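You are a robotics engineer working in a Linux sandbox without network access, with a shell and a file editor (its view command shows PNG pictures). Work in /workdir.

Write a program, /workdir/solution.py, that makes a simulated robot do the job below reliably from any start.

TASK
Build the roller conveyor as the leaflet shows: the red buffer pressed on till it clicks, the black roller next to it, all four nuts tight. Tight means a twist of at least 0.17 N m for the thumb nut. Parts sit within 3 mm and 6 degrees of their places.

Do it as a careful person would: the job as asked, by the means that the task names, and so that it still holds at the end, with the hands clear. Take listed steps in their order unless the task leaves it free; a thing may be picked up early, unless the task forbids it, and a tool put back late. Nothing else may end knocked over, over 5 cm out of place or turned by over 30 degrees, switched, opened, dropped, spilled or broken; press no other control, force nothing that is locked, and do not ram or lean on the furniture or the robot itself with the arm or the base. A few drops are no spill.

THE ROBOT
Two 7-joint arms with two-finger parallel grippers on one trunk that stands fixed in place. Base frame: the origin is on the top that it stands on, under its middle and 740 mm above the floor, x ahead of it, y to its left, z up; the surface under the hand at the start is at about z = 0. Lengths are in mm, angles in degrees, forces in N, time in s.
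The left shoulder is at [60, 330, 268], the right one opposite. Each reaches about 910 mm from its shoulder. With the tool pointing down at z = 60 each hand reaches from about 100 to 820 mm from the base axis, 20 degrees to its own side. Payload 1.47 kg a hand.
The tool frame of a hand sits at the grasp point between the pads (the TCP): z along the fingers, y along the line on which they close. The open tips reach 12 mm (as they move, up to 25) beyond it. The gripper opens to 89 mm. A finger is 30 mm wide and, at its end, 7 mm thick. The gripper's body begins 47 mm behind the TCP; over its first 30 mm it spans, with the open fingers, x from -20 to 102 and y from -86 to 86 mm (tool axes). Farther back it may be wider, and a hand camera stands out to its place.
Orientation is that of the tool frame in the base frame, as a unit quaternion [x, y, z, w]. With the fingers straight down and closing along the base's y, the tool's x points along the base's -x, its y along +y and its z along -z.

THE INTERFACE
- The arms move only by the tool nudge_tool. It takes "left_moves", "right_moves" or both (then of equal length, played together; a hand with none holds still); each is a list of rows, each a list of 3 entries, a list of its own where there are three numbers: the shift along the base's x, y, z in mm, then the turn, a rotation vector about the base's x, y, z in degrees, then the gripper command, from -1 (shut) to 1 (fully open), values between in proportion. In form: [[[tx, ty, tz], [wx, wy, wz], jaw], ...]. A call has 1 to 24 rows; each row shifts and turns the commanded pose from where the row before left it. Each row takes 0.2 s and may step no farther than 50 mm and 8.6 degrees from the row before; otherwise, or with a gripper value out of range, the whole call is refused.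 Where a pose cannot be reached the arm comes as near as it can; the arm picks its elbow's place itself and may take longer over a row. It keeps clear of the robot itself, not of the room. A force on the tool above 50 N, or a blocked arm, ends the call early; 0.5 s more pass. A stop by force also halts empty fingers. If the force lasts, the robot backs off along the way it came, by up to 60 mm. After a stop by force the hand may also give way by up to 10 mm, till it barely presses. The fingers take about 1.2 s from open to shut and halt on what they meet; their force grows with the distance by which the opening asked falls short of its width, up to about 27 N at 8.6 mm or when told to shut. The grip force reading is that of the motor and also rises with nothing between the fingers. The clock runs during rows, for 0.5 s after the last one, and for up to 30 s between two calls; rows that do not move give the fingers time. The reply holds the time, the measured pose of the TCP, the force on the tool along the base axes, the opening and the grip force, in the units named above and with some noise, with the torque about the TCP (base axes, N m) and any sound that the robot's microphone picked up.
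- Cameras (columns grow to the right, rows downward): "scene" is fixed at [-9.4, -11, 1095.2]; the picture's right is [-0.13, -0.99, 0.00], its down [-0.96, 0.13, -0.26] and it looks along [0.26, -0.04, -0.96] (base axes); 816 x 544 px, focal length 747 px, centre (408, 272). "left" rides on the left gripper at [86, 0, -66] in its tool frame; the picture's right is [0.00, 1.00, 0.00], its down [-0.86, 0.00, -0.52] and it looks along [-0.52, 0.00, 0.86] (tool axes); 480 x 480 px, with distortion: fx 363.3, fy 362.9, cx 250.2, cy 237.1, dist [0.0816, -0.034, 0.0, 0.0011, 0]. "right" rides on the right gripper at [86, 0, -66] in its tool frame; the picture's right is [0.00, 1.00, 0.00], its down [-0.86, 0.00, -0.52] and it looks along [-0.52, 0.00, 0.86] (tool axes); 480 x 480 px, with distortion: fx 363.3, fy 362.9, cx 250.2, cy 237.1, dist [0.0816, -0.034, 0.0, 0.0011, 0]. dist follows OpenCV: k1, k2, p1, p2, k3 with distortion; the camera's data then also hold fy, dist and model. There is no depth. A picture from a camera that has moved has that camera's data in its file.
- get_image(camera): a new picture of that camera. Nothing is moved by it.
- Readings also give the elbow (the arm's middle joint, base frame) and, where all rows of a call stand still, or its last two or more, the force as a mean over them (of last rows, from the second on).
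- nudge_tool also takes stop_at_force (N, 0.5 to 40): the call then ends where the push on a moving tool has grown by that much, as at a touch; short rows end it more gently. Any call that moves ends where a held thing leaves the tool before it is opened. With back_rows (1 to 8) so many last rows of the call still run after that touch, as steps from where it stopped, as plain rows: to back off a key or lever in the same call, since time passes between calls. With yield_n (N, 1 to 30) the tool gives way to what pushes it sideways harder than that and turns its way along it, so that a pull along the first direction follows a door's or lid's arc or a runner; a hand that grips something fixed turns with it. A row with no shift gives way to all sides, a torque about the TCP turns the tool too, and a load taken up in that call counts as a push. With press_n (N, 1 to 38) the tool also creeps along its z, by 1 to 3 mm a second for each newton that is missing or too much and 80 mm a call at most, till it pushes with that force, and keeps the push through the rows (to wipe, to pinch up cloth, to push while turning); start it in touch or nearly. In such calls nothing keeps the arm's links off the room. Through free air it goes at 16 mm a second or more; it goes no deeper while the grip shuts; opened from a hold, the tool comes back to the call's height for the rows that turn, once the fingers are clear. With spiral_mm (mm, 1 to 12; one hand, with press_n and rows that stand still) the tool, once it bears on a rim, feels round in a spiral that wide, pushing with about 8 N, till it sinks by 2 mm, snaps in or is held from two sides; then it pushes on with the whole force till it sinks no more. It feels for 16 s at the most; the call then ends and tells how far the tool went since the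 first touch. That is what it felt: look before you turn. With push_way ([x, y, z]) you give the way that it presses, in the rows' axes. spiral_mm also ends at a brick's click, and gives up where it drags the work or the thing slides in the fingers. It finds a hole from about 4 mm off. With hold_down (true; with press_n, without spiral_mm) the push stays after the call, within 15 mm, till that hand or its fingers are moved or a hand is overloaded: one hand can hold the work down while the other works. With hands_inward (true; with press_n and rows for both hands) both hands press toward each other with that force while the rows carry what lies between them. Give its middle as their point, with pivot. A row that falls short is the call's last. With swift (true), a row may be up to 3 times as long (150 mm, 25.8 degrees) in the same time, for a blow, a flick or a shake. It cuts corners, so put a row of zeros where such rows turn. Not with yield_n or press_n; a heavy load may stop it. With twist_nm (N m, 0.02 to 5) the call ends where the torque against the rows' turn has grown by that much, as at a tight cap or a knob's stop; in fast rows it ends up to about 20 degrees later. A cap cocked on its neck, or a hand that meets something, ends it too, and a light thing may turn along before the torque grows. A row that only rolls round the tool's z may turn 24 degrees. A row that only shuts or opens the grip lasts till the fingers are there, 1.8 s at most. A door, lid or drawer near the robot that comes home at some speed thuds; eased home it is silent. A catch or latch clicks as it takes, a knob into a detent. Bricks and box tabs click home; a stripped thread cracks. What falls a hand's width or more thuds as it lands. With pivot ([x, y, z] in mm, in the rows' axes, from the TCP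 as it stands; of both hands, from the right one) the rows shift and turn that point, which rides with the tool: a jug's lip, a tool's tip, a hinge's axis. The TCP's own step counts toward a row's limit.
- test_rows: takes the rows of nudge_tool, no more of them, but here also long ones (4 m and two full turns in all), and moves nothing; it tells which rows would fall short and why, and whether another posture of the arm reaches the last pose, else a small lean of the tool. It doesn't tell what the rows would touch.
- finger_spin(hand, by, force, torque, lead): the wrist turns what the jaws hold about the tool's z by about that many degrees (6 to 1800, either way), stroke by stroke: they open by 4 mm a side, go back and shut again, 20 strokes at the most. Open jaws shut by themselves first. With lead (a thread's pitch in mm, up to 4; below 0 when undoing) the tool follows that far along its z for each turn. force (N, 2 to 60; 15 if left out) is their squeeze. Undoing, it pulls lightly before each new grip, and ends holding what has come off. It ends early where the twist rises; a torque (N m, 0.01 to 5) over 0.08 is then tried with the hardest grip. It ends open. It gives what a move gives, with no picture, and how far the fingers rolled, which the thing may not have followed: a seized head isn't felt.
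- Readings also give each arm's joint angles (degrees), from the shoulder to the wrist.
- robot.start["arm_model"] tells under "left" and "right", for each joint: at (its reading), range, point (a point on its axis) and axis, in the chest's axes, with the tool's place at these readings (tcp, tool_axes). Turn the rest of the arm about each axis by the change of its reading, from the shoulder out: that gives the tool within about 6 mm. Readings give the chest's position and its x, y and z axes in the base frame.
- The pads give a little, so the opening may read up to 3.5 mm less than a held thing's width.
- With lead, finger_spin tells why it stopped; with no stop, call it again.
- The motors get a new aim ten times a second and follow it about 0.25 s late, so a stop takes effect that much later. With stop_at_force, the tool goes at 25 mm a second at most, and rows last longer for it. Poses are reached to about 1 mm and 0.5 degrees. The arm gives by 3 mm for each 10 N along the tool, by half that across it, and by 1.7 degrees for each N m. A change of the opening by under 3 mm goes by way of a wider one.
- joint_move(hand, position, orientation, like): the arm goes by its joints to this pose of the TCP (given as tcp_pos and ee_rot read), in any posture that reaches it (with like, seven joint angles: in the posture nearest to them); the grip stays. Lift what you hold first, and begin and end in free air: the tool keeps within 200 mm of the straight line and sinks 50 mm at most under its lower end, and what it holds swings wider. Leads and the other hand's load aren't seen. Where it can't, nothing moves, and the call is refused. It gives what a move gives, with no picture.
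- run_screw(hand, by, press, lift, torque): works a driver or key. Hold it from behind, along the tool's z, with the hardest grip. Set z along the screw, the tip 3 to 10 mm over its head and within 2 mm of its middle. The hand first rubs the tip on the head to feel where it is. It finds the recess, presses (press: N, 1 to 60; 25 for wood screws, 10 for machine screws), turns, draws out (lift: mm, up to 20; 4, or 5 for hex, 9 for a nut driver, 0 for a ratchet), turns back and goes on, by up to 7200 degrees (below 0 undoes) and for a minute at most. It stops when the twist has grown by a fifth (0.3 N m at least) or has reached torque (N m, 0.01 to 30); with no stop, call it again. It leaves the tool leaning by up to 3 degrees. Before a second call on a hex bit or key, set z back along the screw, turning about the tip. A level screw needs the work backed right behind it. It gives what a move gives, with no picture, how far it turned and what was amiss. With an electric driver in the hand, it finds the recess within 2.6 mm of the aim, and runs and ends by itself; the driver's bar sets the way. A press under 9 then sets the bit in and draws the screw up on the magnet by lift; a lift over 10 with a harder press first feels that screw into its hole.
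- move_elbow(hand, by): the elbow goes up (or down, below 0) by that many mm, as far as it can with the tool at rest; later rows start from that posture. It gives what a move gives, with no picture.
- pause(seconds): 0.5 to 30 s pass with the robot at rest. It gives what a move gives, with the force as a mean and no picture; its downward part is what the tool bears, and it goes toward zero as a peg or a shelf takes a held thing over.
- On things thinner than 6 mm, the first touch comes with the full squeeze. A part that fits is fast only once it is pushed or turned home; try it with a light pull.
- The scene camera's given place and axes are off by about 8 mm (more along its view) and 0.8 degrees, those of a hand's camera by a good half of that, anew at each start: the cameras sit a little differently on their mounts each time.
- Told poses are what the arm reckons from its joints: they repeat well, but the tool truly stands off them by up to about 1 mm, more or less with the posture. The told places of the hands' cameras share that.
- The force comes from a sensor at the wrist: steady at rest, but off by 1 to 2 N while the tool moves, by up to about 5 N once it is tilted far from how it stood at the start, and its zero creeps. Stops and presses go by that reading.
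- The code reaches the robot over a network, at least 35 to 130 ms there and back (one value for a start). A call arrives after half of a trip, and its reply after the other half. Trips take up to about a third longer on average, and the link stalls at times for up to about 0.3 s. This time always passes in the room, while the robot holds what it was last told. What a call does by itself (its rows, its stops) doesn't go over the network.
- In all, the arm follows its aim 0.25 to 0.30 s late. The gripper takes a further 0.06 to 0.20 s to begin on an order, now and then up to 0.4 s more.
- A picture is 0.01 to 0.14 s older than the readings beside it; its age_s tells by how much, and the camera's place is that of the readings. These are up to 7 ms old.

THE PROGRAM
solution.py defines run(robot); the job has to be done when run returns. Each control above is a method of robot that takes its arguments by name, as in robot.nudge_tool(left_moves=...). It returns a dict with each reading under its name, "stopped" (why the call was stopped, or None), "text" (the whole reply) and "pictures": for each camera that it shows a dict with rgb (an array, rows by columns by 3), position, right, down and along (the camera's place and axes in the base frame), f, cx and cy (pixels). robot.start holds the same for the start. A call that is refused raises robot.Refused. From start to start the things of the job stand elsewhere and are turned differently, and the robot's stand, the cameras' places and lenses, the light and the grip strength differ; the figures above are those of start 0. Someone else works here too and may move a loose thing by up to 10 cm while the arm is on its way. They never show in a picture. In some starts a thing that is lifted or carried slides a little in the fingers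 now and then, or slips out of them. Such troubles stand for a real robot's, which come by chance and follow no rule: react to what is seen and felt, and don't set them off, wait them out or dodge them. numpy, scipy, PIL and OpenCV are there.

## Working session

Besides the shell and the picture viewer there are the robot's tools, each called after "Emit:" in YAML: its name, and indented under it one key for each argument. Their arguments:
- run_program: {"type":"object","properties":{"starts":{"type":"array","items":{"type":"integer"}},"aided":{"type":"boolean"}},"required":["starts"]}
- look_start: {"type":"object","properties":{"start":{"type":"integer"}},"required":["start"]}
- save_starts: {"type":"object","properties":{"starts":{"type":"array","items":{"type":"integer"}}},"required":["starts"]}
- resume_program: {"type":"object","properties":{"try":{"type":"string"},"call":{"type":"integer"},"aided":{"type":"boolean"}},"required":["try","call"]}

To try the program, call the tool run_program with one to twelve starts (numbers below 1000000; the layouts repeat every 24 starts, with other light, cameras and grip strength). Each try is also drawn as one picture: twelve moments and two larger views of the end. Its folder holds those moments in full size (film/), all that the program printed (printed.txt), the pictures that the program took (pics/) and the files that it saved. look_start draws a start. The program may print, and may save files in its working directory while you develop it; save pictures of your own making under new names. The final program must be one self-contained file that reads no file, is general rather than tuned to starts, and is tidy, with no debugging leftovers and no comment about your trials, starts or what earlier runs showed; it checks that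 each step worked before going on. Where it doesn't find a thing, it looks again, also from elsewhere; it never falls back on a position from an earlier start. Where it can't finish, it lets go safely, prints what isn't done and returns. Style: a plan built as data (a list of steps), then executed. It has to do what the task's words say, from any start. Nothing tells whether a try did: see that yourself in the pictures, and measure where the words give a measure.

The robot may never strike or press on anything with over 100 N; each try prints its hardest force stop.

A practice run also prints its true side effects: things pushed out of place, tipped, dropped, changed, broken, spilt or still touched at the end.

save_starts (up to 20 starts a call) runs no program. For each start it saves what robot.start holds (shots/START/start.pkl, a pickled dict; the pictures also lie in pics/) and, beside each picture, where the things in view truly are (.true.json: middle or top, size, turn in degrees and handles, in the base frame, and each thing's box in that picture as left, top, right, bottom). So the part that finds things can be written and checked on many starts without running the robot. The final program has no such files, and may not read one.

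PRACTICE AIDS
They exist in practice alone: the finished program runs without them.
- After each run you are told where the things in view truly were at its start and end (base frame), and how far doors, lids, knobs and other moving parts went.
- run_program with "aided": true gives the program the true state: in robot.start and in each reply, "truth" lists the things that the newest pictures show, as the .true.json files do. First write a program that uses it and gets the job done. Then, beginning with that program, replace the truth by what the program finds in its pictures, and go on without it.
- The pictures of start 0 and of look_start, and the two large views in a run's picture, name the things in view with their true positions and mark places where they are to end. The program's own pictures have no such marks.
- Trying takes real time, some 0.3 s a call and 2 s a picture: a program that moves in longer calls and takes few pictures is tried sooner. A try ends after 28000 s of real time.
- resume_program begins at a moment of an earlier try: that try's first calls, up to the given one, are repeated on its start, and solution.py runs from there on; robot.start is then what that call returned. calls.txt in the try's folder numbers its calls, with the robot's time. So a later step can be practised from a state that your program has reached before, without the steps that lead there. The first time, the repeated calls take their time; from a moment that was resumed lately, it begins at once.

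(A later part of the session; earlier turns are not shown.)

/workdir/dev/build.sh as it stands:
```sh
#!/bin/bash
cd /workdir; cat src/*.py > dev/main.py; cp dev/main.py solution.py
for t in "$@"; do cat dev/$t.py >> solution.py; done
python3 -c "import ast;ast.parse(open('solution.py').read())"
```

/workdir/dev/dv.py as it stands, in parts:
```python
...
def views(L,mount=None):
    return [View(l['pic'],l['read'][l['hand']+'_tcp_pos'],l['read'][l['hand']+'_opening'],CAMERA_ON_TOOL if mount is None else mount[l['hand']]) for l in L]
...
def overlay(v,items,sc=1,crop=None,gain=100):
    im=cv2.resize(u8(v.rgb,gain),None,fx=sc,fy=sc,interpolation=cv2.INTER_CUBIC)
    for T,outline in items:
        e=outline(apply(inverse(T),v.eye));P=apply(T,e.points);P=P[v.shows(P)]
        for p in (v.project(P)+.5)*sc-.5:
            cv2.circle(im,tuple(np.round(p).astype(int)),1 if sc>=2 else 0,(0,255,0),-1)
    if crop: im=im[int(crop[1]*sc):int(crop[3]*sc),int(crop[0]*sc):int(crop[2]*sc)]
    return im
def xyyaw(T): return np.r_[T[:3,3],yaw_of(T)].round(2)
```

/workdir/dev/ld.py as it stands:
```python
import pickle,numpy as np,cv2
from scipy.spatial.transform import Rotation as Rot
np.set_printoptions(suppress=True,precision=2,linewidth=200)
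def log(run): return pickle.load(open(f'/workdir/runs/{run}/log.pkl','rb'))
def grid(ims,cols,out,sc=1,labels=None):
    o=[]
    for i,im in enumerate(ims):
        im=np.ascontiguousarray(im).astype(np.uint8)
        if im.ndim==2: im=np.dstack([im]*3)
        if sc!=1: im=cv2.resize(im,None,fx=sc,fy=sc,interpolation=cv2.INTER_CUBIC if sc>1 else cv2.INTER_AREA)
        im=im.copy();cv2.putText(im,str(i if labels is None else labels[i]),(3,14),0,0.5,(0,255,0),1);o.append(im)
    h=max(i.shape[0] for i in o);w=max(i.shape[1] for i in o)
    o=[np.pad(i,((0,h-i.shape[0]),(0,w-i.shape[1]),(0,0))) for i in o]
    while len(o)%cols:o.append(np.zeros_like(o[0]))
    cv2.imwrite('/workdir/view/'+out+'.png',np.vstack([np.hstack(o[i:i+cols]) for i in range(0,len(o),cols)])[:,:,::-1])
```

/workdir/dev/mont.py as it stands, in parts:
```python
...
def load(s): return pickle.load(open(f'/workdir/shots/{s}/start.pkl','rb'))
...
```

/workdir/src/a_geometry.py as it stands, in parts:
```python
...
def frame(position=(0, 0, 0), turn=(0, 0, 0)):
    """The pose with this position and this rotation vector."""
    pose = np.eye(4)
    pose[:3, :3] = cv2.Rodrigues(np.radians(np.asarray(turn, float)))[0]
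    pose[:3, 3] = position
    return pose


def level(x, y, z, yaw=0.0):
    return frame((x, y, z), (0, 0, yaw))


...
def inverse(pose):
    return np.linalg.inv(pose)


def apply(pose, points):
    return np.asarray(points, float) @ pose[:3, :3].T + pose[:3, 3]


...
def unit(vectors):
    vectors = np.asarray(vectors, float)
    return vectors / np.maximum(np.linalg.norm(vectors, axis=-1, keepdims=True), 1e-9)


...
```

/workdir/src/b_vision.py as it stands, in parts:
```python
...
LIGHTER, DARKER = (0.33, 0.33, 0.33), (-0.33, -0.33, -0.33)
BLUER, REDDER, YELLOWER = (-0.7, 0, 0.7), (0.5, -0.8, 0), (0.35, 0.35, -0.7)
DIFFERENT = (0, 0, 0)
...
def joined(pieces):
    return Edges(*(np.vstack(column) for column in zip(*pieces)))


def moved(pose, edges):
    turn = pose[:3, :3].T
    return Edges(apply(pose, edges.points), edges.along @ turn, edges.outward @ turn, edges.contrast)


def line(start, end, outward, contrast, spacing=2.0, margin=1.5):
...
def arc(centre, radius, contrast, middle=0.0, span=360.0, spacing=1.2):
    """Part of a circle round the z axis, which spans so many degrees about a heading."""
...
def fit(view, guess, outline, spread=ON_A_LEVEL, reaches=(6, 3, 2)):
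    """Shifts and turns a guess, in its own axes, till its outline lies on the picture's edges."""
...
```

View /workdir/view/a.png

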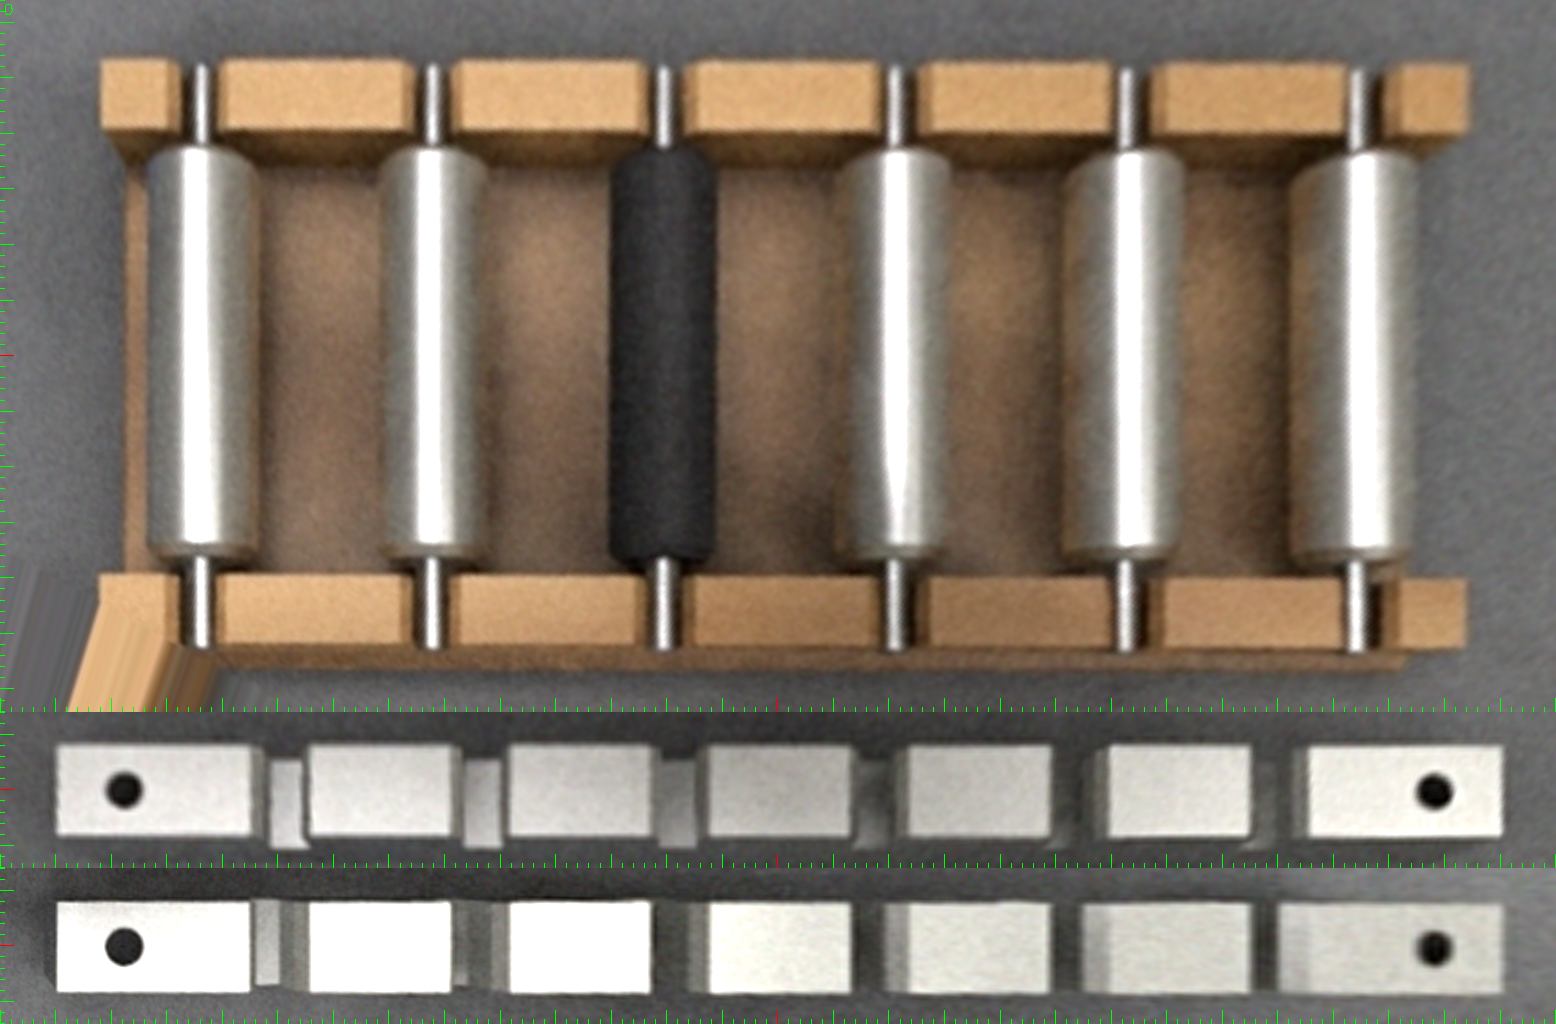

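```bash
cd /workdir; cat > src/c_shapes.py <<'E'
# ---------------------------------------------------------------------------------------------
# The kit. An outline is a function of where the eye is in the thing's own frame.
# ---------------------------------------------------------------------------------------------

PLATE_TOP = 8.0
STUDS = ((-118.0, 46.0), (118.0, 46.0), (-118.0, -46.0), (118.0, -46.0))
STUD_TOP = 86.0
POST, POST_SHOULDER, POST_TOP = (122.0, 0.0), 50.0, 62.0
NOTCHES = (-90.0, -54.0, -18.0, 18.0, 54.0, 90.0)
BAR_HOLES = ((118.0, 0.0), (-118.0, 0.0))
BOARD_TOP, BOARD_HALF, PEG_PITCH = 9.0, 73.0, 52.0
CRADLE_TOP, CRADLE_AXLES = 22.0, 18.0
CRADLE_SLOTS = (-105.0, -63.0, -21.0, 21.0, 63.0, 105.0)


def polygon(corners, height, contrast, spacing=2.0):
    """The sides of a level polygon whose corners run anticlockwise."""
    corners = [np.array([*corner, height], float) for corner in corners]
    return [line(a, b, np.cross(unit(b - a), (0, 0, 1)), contrast, spacing)
            for a, b in zip(corners, corners[1:] + corners[:1])]


def rectangle(x0, x1, y0, y1, height, contrast, spacing=2.0):
    return polygon(((x0, y0), (x1, y0), (x1, y1), (x0, y1)), height, contrast, spacing)


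def faces(side, eye):
    return side.outward[0] @ (eye - side.points[0]) > 0


def barrel(eye, radius, bottom, top, contrast, rim=None):
    """The silhouette of a cylinder round the z axis and, given its contrast, the rim of the end in view."""
    heading = math.degrees(math.atan2(eye[1], eye[0]))
    half = math.degrees(math.acos(min(radius / max(math.hypot(eye[0], eye[1]), 1e-6), 1.0)))
    near_end, far_end = (top, bottom) if eye[2] > (top + bottom) / 2 else (bottom, top)
    pieces = [arc((0, 0, near_end), radius, contrast, heading + 180, 360 - 2 * half)]
    if half > 20:
        pieces.append(arc((0, 0, far_end), radius, contrast, heading, 2 * half))
        for angle in np.radians([heading - half, heading + half]):
            outward = np.array([math.cos(angle), math.sin(angle), 0])
            pieces.append(line(radius * outward + (0, 0, bottom), radius * outward + (0, 0, top), outward, contrast))
        if rim is not None:
            pieces.append(arc((0, 0, near_end), radius, rim, heading, 2 * half))
    return pieces


def plate_outline(eye):
    arrow = ((-40, -4.8), (16, -4.8), (16, -13.8), (40, 0), (16, 13.8), (16, 4.8), (-40, 4.8))
    sides = rectangle(-139.8, 139.8, -61.8, 61.8, PLATE_TOP - 1.3, BLUER, 5)
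    sides = [moved(frame((0, 0, -5.5)), side) if faces(side, eye) else side for side in sides]
    return joined(polygon(arrow, PLATE_TOP + 0.1, (0.6, 0.3, 0)) + sides)


def sleeve_outline(eye):
    return joined(barrel(eye, 9, -15, 15, DARKER, LIGHTER) + [arc((0, 0, 15), 3.6, DARKER, spacing=0.7)])


def nut_outline(eye):
    return joined(barrel(eye, 11.7, -8, 8, DIFFERENT, DIFFERENT) + [arc((0, 0, 8), 3.6, DARKER, spacing=0.7)])


def buffer_outline(eye):
    return joined(barrel(eye, 10.9, -14, 12, REDDER))


def bar_holes(height):
    return [arc((x, y, height), 3.5, DARKER, spacing=0.8) for x, y in BAR_HOLES]


def rail_outline(eye):
    ends = [-130.0] + [notch + side for notch in NOTCHES for side in (-5.2, 5.2)] + [130.0]
    return joined(bar_holes(11) + [side for x0, x1 in zip(ends[::2], ends[1::2])
                                   for side in rectangle(x0, x1, -8, 8, 11, LIGHTER, 3)])


def guide_outline(eye):
    sides = rectangle(-130, 130, -8, 8, 7, YELLOWER, 3)
    return joined(bar_holes(7) + sides + [moved(frame((0, 0, -14)), side) for side in sides if faces(side, eye)])


def roller_outline(eye, contrast=DIFFERENT):
    lying = frame(turn=(0, 90, 0))
    eye = apply(inverse(lying), eye)
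    far = -1 if eye[2] > 0 else 1
    pieces = barrel(eye, 9.5, -36, 36, contrast, DIFFERENT)
    pieces += barrel(eye, 3, -far * 38, -far * 53, DIFFERENT)
    return moved(lying, joined(pieces))


def brake_outline(eye):
    return roller_outline(eye, DARKER)


def cradle_outline(eye):
    ends = [-124.0] + [slot + side for slot in CRADLE_SLOTS for side in (-6, 6)] + [124.0]
    return joined([side for x0, x1 in zip(ends[::2], ends[1::2]) for y in (-46.5, 46.5)
                   for side in rectangle(x0, x1, y - 6.5, y + 6.5, CRADLE_TOP, (0.5, 0.2, -0.3), 3)])


def board_outline(eye):
    return joined(rectangle(-BOARD_HALF, BOARD_HALF, -BOARD_HALF, BOARD_HALF, BOARD_TOP, (0.6, 0.1, -0.4), 3))


E
dev/build.sh; cd dev; cat > t2.py <<'E'
from dv import *
import pickle,main
M=pickle.load(open('mounts.pkl','rb'))
run='004_start0';V=views(log(run),M[run])
def it(v,T,o,**k):
    f=fit(v,T,o,**k);print(o.__name__,xyyaw(f.pose),round(f.quality,2),f.visible);return f.pose,o
o=[]
o.append(overlay(V[16],[it(V[16],level(310,287,24),sleeve_outline),it(V[16],level(262,231,24),sleeve_outline),it(V[16],level(306,339,24),sleeve_outline),it(V[16],level(206,279,17),nut_outline),it(V[16],level(202,331,17),nut_outline),it(V[16],level(258,283,23),buffer_outline),it(V[16],level(258,283,0,-86),board_outline)],2,(40,0,480,380)))
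o.append(overlay(V[36],[it(V[36],level(277,-277,0,-62),cradle_outline),it(V[36],level(268,-259,18,28),brake_outline),it(V[36],level(287,-296,18,28),roller_outline)],1.6))
grid(o,2,'a')
for i in(14,15): it(V[i],level(258,283,23),buffer_outline);it(V[i],level(258,283,0,-86),board_outline);it(V[i],level(310,287,24),sleeve_outline);it(V[i],level(206,279,17),nut_outline)
for i in(34,35): it(V[i],level(277,-277,0,-62),cradle_outline);it(V[i],level(268,-259,18,28),brake_outline);it(V[i],level(287,-296,18,28),roller_outline)
for i in(37,38,39): it(V[i],level(412,-156,11,-90),rail_outline)
for i in(17,18,19): it(V[i],level(423,161,7,-90),guide_outline)
for i in(0,1,3,7,12): it(V[i],level(302,45,0,-90),plate_outline)
E
python3 t2.py
```

```text
sleeve_outline [309.22 286.9   24.    -2.33] 0.8 131
sleeve_outline [261.68 231.35  24.    -5.28] 0.65 128
sleeve_outline [305.19 338.57  24.    -4.25] 0.9 133
nut_outline [205.72 278.74  17.    -3.27] 0.64 135
nut_outline [201.63 330.86  17.    -6.45] 0.76 136
buffer_outline [257.56 283.39  23.    -0.29] 0.7 83
board_outline [257.13 282.22   0.   -85.44] 0.52 196
cradle_outline [ 277.2  -278.22    0.    -62.13] 0.77 292
brake_outline [ 267.   -258.39   18.     27.88] 0.36 174
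roller_outline [ 286.02 -295.49   18.     28.32] 0.49 174
buffer_outline [258.08 283.25  23.     0.06] 1.0 84
board_outline [257.31 283.47   0.   -86.  ] 0.7 169
sleeve_outline [309.52 287.38  24.    -6.34] 0.94 131
nut_outline [205.92 279.24  17.    -7.54] 1.0 123
buffer_outline [257.82 283.12  23.    -0.08] 0.69 84
board_outline [257.77 283.84   0.   -85.57] 0.53 150
sleeve_outline [309.25 287.22  24.    -9.09] 0.89 131
nut_outline [205.89 279.09  17.    -7.44] 0.67 124
cradle_outline [ 277.62 -277.37    0.    -62.21] 0.73 336
brake_outline [ 267.45 -258.95   18.     27.72] 0.65 173
roller_outline [ 285.83 -296.3    18.     27.33] 0.54 173
cradle_outline [ 278.53 -277.32    0.    -62.23] 0.72 292
brake_outline [ 267.4  -259.02   18.     28.16] 0.47 174
roller_outline [ 285.95 -296.07   18.     27.39] 0.55 174
rail_outline [ 411.86 -156.28   11.    -90.06] 1.0 262
rail_outline [ 411.86 -155.95   11.    -90.1 ] 1.0 262
rail_outline [ 411.68 -156.28   11.    -90.09] 1.0 262
guide_outline [422.94 161.68   7.   -89.55] 0.99 325
guide_outline [423.19 161.05   7.   -89.53] 1.0 207
guide_outline [422.97 161.4    7.   -89.56] 1.0 188
plate_outline [301.97  45.87   0.   -89.88] 0.98 254
plate_outline [302.17  46.09   0.   -89.86] 0.98 218
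plate_outline [301.87  46.12   0.   -89.9 ] 0.99 220
plate_outline [301.95  46.14   0.   -89.89] 0.98 153
plate_outline [302.26  45.73   0.   -89.92] 0.95 195
```

View /workdir/view/a.png

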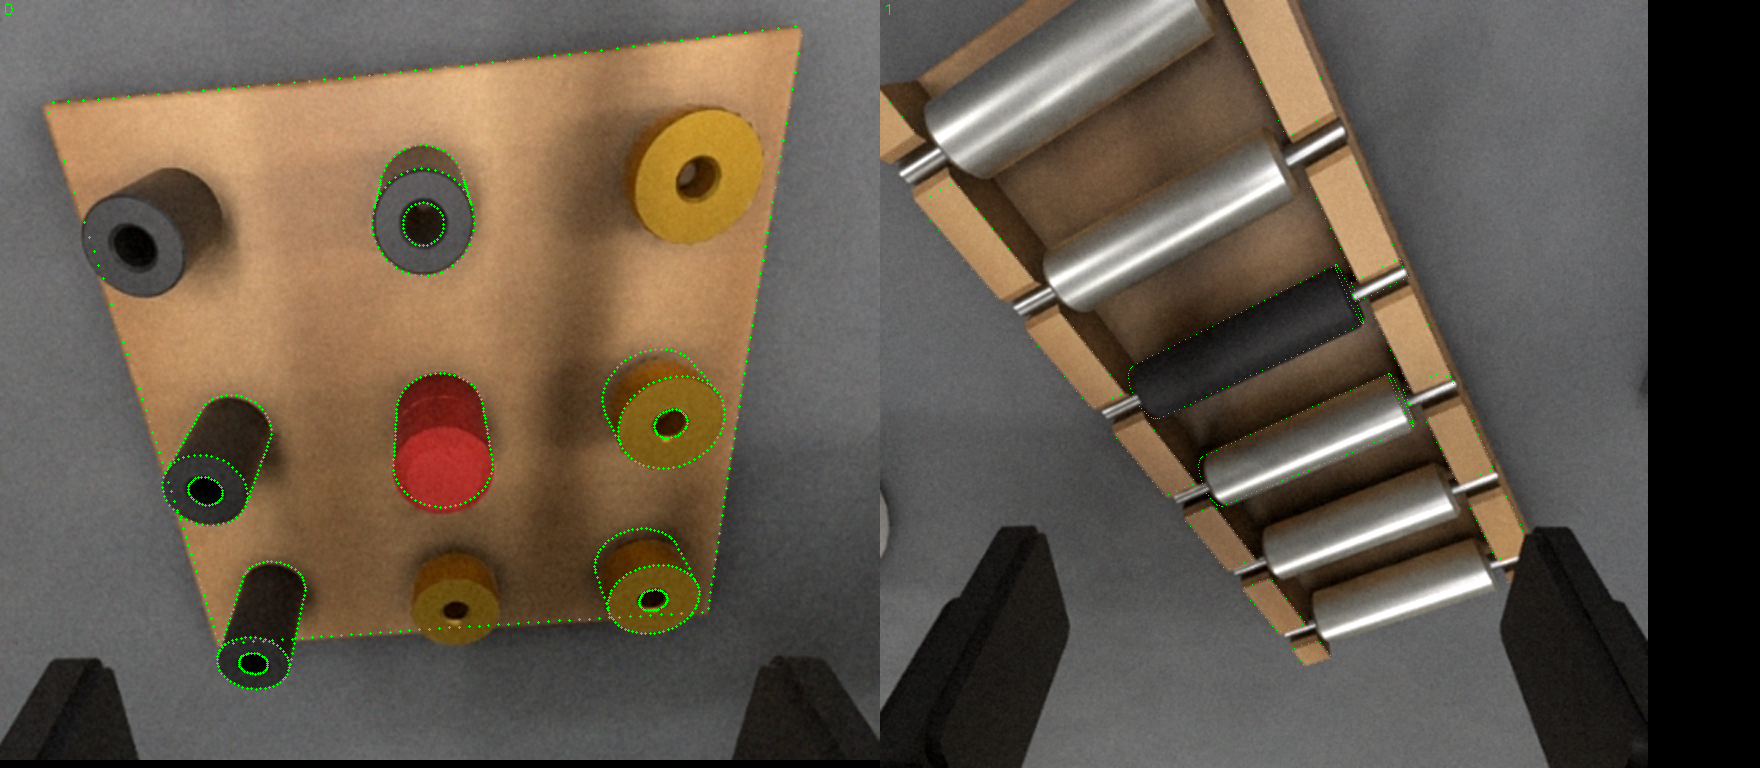

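```bash
cd /workdir && ls -la . src dev runs view && cat src/a_geometry.py
```

```text
.:
total 60
drwxr-xr-x  9 agent agent  4096 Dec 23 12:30 .
drwxr-xr-x 22 root  root   4096 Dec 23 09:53 ..
drwxr-xr-x  2 agent agent  4096 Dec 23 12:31 dev
drwxr-xr-x  2 agent agent  4096 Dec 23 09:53 pics
drwxr-xr-x 10 agent agent  4096 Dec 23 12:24 runs
drwxr-xr-x 26 agent agent  4096 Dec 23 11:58 shots
-rw-r--r--  1 agent agent 17409 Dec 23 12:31 solution.py
drwxr-xr-x  2 agent agent  4096 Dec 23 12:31 src
drwxr-xr-x  3 agent agent  4096 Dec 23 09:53 start0
drwxr-xr-x  2 agent agent  4096 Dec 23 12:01 view

dev:
total 108
drwxr-xr-x 2 agent agent  4096 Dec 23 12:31 .
drwxr-xr-x 9 agent agent  4096 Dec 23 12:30 ..
-rw-r--r-- 1 agent agent  3092 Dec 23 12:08 ba.py
-rw-r--r-- 1 agent agent  2023 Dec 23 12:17 ba2.py
-rwxr-xr-x 1 agent agent   195 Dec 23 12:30 build.sh
-rw-r--r-- 1 agent agent   296 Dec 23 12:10 cal_004_start0_left.npy
-rw-r--r-- 1 agent agent   296 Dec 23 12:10 cal_004_start0_right.npy
-rw-r--r-- 1 agent agent   296 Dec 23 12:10 cal_004_start3_left.npy
-rw-r--r-- 1 agent agent  2569 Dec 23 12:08 core0.py
-rw-r--r-- 1 agent agent   359 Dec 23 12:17 core1.py
-rw-r--r-- 1 agent agent  1378 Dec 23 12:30 dv.py
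-rw-r--r-- 1 agent agent  1215 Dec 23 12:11 explib.py
-rw-r--r-- 1 agent agent   706 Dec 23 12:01 grid.py
-rw-r--r-- 1 agent agent   930 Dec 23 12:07 ld.py
-rw-r--r-- 1 agent agent  1226 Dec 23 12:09 m1.py
-rw-r--r-- 1 agent agent  1320 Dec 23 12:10 m2.py
-rw-r--r-- 1 agent agent 17409 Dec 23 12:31 main.py
-rw-r--r-- 1 agent agent   473 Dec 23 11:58 mont.py
-rw-r--r-- 1 agent agent  1156 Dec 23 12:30 mounts.pkl
-rw-r--r-- 1 agent agent   462 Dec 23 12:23 reach.py
-rw-r--r-- 1 agent agent   563 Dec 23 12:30 t1.py
-rw-r--r-- 1 agent agent  1297 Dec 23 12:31 t2.py
-rw-r--r-- 1 agent agent   740 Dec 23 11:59 tr.py

runs:
total 40
drwxr-xr-x 10 agent agent 4096 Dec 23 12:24 .
drwxr-xr-x  9 agent agent 4096 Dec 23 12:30 ..
drwxr-xr-x  4 agent agent 4096 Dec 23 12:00 003_start0
drwxr-xr-x  4 agent agent 4096 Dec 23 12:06 004_start0
drwxr-xr-x  4 agent agent 4096 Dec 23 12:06 004_start3
drwxr-xr-x  4 agent agent 4096 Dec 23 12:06 004_start5
drwxr-xr-x  4 agent agent 4096 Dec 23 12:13 005_start0
drwxr-xr-x  4 agent agent 4096 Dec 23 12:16 006_start0
drwxr-xr-x  4 agent agent 4096 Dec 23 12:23 007_start0
drwxr-xr-x  4 agent agent 4096 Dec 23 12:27 008_start7

src:
total 32
drwxr-xr-x 2 agent agent 4096 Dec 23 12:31 .
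drwxr-xr-x 9 agent agent 4096 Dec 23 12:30 ..
-rw-r--r-- 1 agent agent 3243 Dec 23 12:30 a_geometry.py
-rw-r--r-- 1 agent agent 9813 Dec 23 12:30 b_vision.py
-rw-r--r-- 1 agent agent 4353 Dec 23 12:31 c_shapes.py

view:
total 17572
drwxr-xr-x 2 agent agent    4096 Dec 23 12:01 .
drwxr-xr-x 9 agent agent    4096 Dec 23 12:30 ..
-rw-r--r-- 1 agent agent 1644942 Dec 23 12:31 a.png
-rw-r--r-- 1 agent agent 1931366 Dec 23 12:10 b.png
-rw-r--r-- 1 agent agent 3687820 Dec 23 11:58 m0.png
-rw-r--r-- 1 agent agent 3662614 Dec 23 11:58 m1.png
-rw-r--r-- 1 agent agent 3450008 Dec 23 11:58 m2.png
-rw-r--r-- 1 agent agent 3593666 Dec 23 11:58 m3.png
"""Builds the roller conveyor that the leaflet shows, with two arms and their hand cameras.

Lengths are in mm, angles in degrees and forces in N. Poses are 4 x 4 matrices.
"""
import math
from dataclasses import dataclass, field
from typing import Callable, NamedTuple

import cv2
import numpy as np
from scipy import ndimage
from scipy.spatial.transform import Rotation


# ---------------------------------------------------------------------------------------------
# Poses
# ---------------------------------------------------------------------------------------------

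def frame(position=(0, 0, 0), turn=(0, 0, 0)):
    """The pose with this position and this rotation vector."""
    pose = np.eye(4)
    pose[:3, :3] = cv2.Rodrigues(np.radians(np.asarray(turn, float)))[0]
    pose[:3, 3] = position
    return pose


def level(x, y, z, yaw=0.0):
    return frame((x, y, z), (0, 0, yaw))


def shifted(pose, shift):
    return frame(shift) @ pose


def raised(pose, height):
    return shifted(pose, (0, 0, height))


def inverse(pose):
    return np.linalg.inv(pose)


def apply(pose, points):
    return np.asarray(points, float) @ pose[:3, :3].T + pose[:3, 3]


def turn_between(start, end):
    """The rotation vector, in base axes, that turns one pose into the other."""
    return Rotation.from_matrix(end[:3, :3] @ start[:3, :3].T).as_rotvec(degrees=True)


def yaw_of(pose):
    """The heading of a pose's x axis, read from its y axis so that a lean doesn't matter."""
    return math.degrees(math.atan2(-pose[0, 1], pose[1, 1]))


def wrapped(angle, period=360.0):
    return (angle + period / 2) % period - period / 2


def distance(a, b):
    """The distance between two poses as seen from above."""
    return float(np.linalg.norm(a[:2, 3] - b[:2, 3]))


def unit(vectors):
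    vectors = np.asarray(vectors, float)
    return vectors / np.maximum(np.linalg.norm(vectors, axis=-1, keepdims=True), 1e-9)


def tool_pose(position, yaw, lean=0.0):
    """The tool pointing down. At yaw 0 its camera looks ahead; a lean lifts the camera's side."""
    return frame(position, (0, 0, yaw)) @ frame(turn=(0, 180 + lean, 0))


# ---------------------------------------------------------------------------------------------
# The gripper
# ---------------------------------------------------------------------------------------------

FULL_OPENING = 89.0
TIP_REACH = 24.5
CAMERA_ON_TOOL = frame((86.4, 0, -66)) @ frame(turn=(0, 0, 90)) @ frame(turn=(-31.15, 0, 0))


def tip_reach(opening):
    """How far the finger tips, which swing on links, reach beyond the TCP."""
    return TIP_REACH - 55 + math.sqrt(55 ** 2 - (opening / 2 - 9) ** 2)


def finger_boxes(opening):
    """Boxes (lowest corner, highest corner) in the tool frame that enclose both fingers."""
    inner, tip = opening / 2, tip_reach(opening)
    boxes = []
    for half_width, thickness, start, end in ((15, 7, 0, 18), (15, 12, 18, 40), (17, 27, 40, 48),
                                              (19, 37, 48, 100)):
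        boxes.append(((-half_width, inner, tip - end), (half_width, inner + thickness, tip - start)))
        boxes.append(((-half_width, -inner - thickness, tip - end), (half_width, -inner, tip - start)))
    return np.array(boxes, float)
```

```bash
cd /workdir && cat src/b_vision.py
```

```text
# ---------------------------------------------------------------------------------------------
# Pictures
# ---------------------------------------------------------------------------------------------

def sample(image, pixels):
    pixels = np.asarray(pixels, np.float32)
    rows = pixels.reshape(len(pixels), -1, 2)
    values = cv2.remap(image, rows[..., 0], rows[..., 1], cv2.INTER_CUBIC, borderMode=cv2.BORDER_REPLICATE)
    return values.reshape(pixels.shape[:-1] + image.shape[2:])


def balanced(rgb):
    """The picture scaled so that its grey areas, mostly the table top, read 1 in each channel."""
    rgb = np.asarray(rgb, np.float32)
    pixels = cv2.blur(rgb, (5, 5))[::4, ::4].reshape(-1, 3)
    grey = pixels[(np.ptp(pixels, axis=1) < 0.25 * pixels.max(1)) & (pixels.max(1) > 45)]
    return rgb / np.median(grey if len(grey) > 200 else pixels + 1, axis=0)


class View:
    """A hand camera's picture, with the tool's pose and the camera's place on the tool."""

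    def __init__(self, picture, tcp, opening, mount):
        self.rgb = balanced(picture["rgb"])
        self.opening = opening
        self.focal = np.array([picture["f"], picture.get("fy", picture["f"])])
        self.centre = np.array([picture["cx"], picture["cy"]])
        self.distortion = np.array(picture.get("dist", np.zeros(5)), float)
        axes = Rotation.from_matrix(np.array([picture[k] for k in ("right", "down", "along")]).T)
        self.tool = frame(tcp)
        self.tool[:3, :3] = axes.as_matrix() @ CAMERA_ON_TOOL[:3, :3].T
        self.remount(mount)

    def remount(self, mount):
        self.camera = self.tool @ mount
        self.eye = self.camera[:3, 3]

    def project(self, points):
        local = (np.asarray(points, float) - self.eye) @ self.camera[:3, :3]
        depth = np.maximum(local[..., 2], 1e-3)
        x, y = local[..., 0] / depth, local[..., 1] / depth
        k1, k2, p1, p2, k3 = self.distortion
        r2 = np.minimum(x * x + y * y, 1.5)
        x, y = np.clip(x, -9, 9), np.clip(y, -9, 9)
        radial = 1 + r2 * (k1 + r2 * (k2 + r2 * k3))
        return np.stack([x * radial + 2 * p1 * x * y + p2 * (r2 + 2 * x * x),
                         y * radial + p1 * (r2 + 2 * y * y) + 2 * p2 * x * y], -1) * self.focal + self.centre

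    def shows(self, points):
        """Which points lie inside the picture and not behind a finger."""
        pixels = self.project(points)
        visible = ((pixels > 3) & (pixels < np.array(self.rgb.shape[1::-1]) - 4)).all(-1)
        to_tool = inverse(self.tool)
        eye = apply(to_tool, self.eye)
        rays = apply(to_tool, points) - eye + 1e-9
        for low, high in finger_boxes(self.opening):
            a, b = (low - eye) / rays, (high - eye) / rays
            enter, leave = np.minimum(a, b).max(-1), np.maximum(a, b).min(-1)
            visible &= (enter > leave) | (enter > 1) | (leave < 0)
        return visible

    def from_above(self, height, step):
        return TopView(self, height, step)


WORK_AREA = ((90.0, -560.0), (520.0, 560.0))


class TopView:
    """What a view shows of a level plane over the work area: rows go along x, columns along y."""

    def __init__(self, view, height, step):
        (x0, y0), (x1, y1) = WORK_AREA
        reach = 1.7 * (view.eye[2] - height)
        self.step, self.height = step, height
        self.corner = np.maximum([x0, y0], view.eye[:2] - reach)
        end = np.maximum(np.minimum([x1, y1], view.eye[:2] + reach), self.corner + 20 * step)
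        x, y = np.meshgrid(*(np.arange(a, b, step) for a, b in zip(self.corner, end)), indexing="ij")
        points = np.stack([x, y, np.full_like(x, height)], -1)
        self.rgb = sample(cv2.GaussianBlur(view.rgb, (0, 0), 0.7), view.project(points))
        self.shown = view.shows(points)

    def pose_at(self, row, column, yaw=0.0):
        return level(*(self.corner + self.step * np.array([row, column])), self.height, yaw)

    def peaks(self, response, least, apart):
        """The cells where a response has a local peak, the highest first."""
        highest = ndimage.maximum_filter(response, int(2 * apart / self.step) | 1)
        cells = np.argwhere((response >= highest) & (response > least))
        return sorted(map(tuple, cells), key=lambda cell: -response[cell])


# ---------------------------------------------------------------------------------------------
# Fitting an outline to a picture
# ---------------------------------------------------------------------------------------------

# How the colour inside an edge differs from the one outside it, as weights of red, green and blue.
LIGHTER, DARKER = (0.33, 0.33, 0.33), (-0.33, -0.33, -0.33)
BLUER, REDDER, YELLOWER = (-0.7, 0, 0.7), (0.5, -0.8, 0), (0.35, 0.35, -0.7)
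DIFFERENT = (0, 0, 0)
LEAST_CONTRAST = 0.025


class Edges(NamedTuple):
    """Points on the outline of a thing, in its own frame."""
    points: np.ndarray
    along: np.ndarray
    outward: np.ndarray
    contrast: np.ndarray


def joined(pieces):
    return Edges(*(np.vstack(column) for column in zip(*pieces)))


def moved(pose, edges):
    turn = pose[:3, :3].T
    return Edges(apply(pose, edges.points), edges.along @ turn, edges.outward @ turn, edges.contrast)


def line(start, end, outward, contrast, spacing=2.0, margin=1.5):
    start, end = np.asarray(start, float), np.asarray(end, float)
    length = np.linalg.norm(end - start)
    steps = np.linspace(margin, length - margin, max(2, round((length - 2 * margin) / spacing) + 1))
    along = unit(end - start)
    return Edges(start + steps[:, None] * along,
                 *(np.tile(np.asarray(v, float), (len(steps), 1)) for v in (along, outward, contrast)))


def arc(centre, radius, contrast, middle=0.0, span=360.0, spacing=1.2):
    """Part of a circle round the z axis, which spans so many degrees about a heading."""
    count = max(4, round(math.radians(span) * radius / spacing))
    angles = np.radians(middle + span * ((np.arange(count) + 0.5) / count - 0.5))
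    outward = np.stack([np.cos(angles), np.sin(angles), 0 * angles], 1)
    return Edges(np.asarray(centre) + radius * outward, np.cross((0, 0, 1), outward), outward,
                 np.tile(np.asarray(contrast, float), (count, 1)))


class Matches(NamedTuple):
    """Outline points, each with the nearest fitting edge in the picture."""
    points: np.ndarray
    pixels: np.ndarray
    normals: np.ndarray
    visible: int

    def misses(self, view, pose):
        return ((view.project(apply(pose, self.points)) - self.pixels) * self.normals).sum(1)


def match_edges(view, pose, outline, reach):
    """Searches across the outline, so many pixels either way, for the strongest edge."""
    own = outline(apply(inverse(pose), view.eye))
    own = Edges(*(column[view.shows(apply(pose, own.points))] for column in own))
    if not len(own.points):
        return Matches(np.zeros((0, 3)), np.zeros((0, 2)), np.zeros((0, 2)), 0)
    edges = moved(pose, own)
    pixels = view.project(edges.points)
    along = unit(view.project(edges.points + 0.1 * edges.along) - pixels)
    normals = along[:, ::-1] * (1, -1)
    outward = view.project(edges.points + 0.1 * edges.outward) - pixels
    normals *= np.where((normals * outward).sum(1) < 0, -1, 1)[:, None]

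    steps = np.arange(-reach - 2, reach + 2.1, 0.5)
    across = pixels[:, None] + normals[:, None] * steps[:, None]
    profile = sum(sample(view.rgb, across + side * along[:, None]) for side in (-1.2, 0, 1.2)) / 3
    slope = -2 * ndimage.gaussian_filter1d(profile, 1.6, axis=1, order=1, mode="nearest")
    strength = np.where(edges.contrast.any(1)[:, None], (slope * edges.contrast[:, None]).sum(2),
                        np.linalg.norm(slope, axis=2) * 0.5)
    peak = (strength[:, 3:-3] >= strength[:, 2:-4]) & (strength[:, 3:-3] >= strength[:, 4:-2])
    preferred = strength[:, 3:-3] * peak / (1 + (steps[3:-3] / reach) ** 2)
    best = preferred.argmax(1) + 3
    before, at, after = (strength[np.arange(len(best)), best + k] for k in (-1, 0, 1))
    found = (preferred.max(1) > 0) & (at > LEAST_CONTRAST)
    offset = steps[best] + 0.25 * (before - after) / np.minimum(before - 2 * at + after, -1e-9)
    return Matches(own.points[found], (pixels + normals * offset[:, None])[found], normals[found], len(found))


def solve(misses, values, spread, noise):
    """Robust least squares. Each value is drawn to zero as befits its spread; a spread of 0 fixes it."""
    values, spread = np.array(values, float), np.asarray(spread, float)
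    free = np.flatnonzero(spread)
    for _ in range(3):
        now = misses(values)
        slopes = np.stack([(misses(values + 1e-3 * np.eye(len(values))[i]) - now) / 1e-3 for i in free], 1)
        weights = 1 / (noise ** 2 + now ** 2) / (1 + (now / (3 * noise)) ** 2)
        pull = spread[free] ** -2.0
        values[free] -= np.linalg.solve(slopes.T @ (slopes * weights[:, None]) + np.diag(pull),
                                        slopes.T @ (weights * now) + pull * values[free])
    return values


class Fit(NamedTuple):
    pose: np.ndarray
    quality: float
    visible: int


ON_A_LEVEL = (5, 5, 0, 0, 0, 5)


def fit(view, guess, outline, spread=ON_A_LEVEL, reaches=(6, 3, 2)):
    """Shifts and turns a guess, in its own axes, till its outline lies on the picture's edges."""
    def posed(change):
        return guess @ frame(change[:3], change[3:])

    change = np.zeros(6)
    for reach in reaches:
        matches = match_edges(view, posed(change), outline, reach)
        if len(matches.points) < 8:
            return Fit(guess, 0.0, matches.visible)
        change = solve(lambda c: matches.misses(view, posed(c)), change, spread, max(reach / 4, 0.4))
    close = np.abs(matches.misses(view, posed(change))) < 1.0
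    return Fit(posed(change), close.sum() / matches.visible, matches.visible)
```

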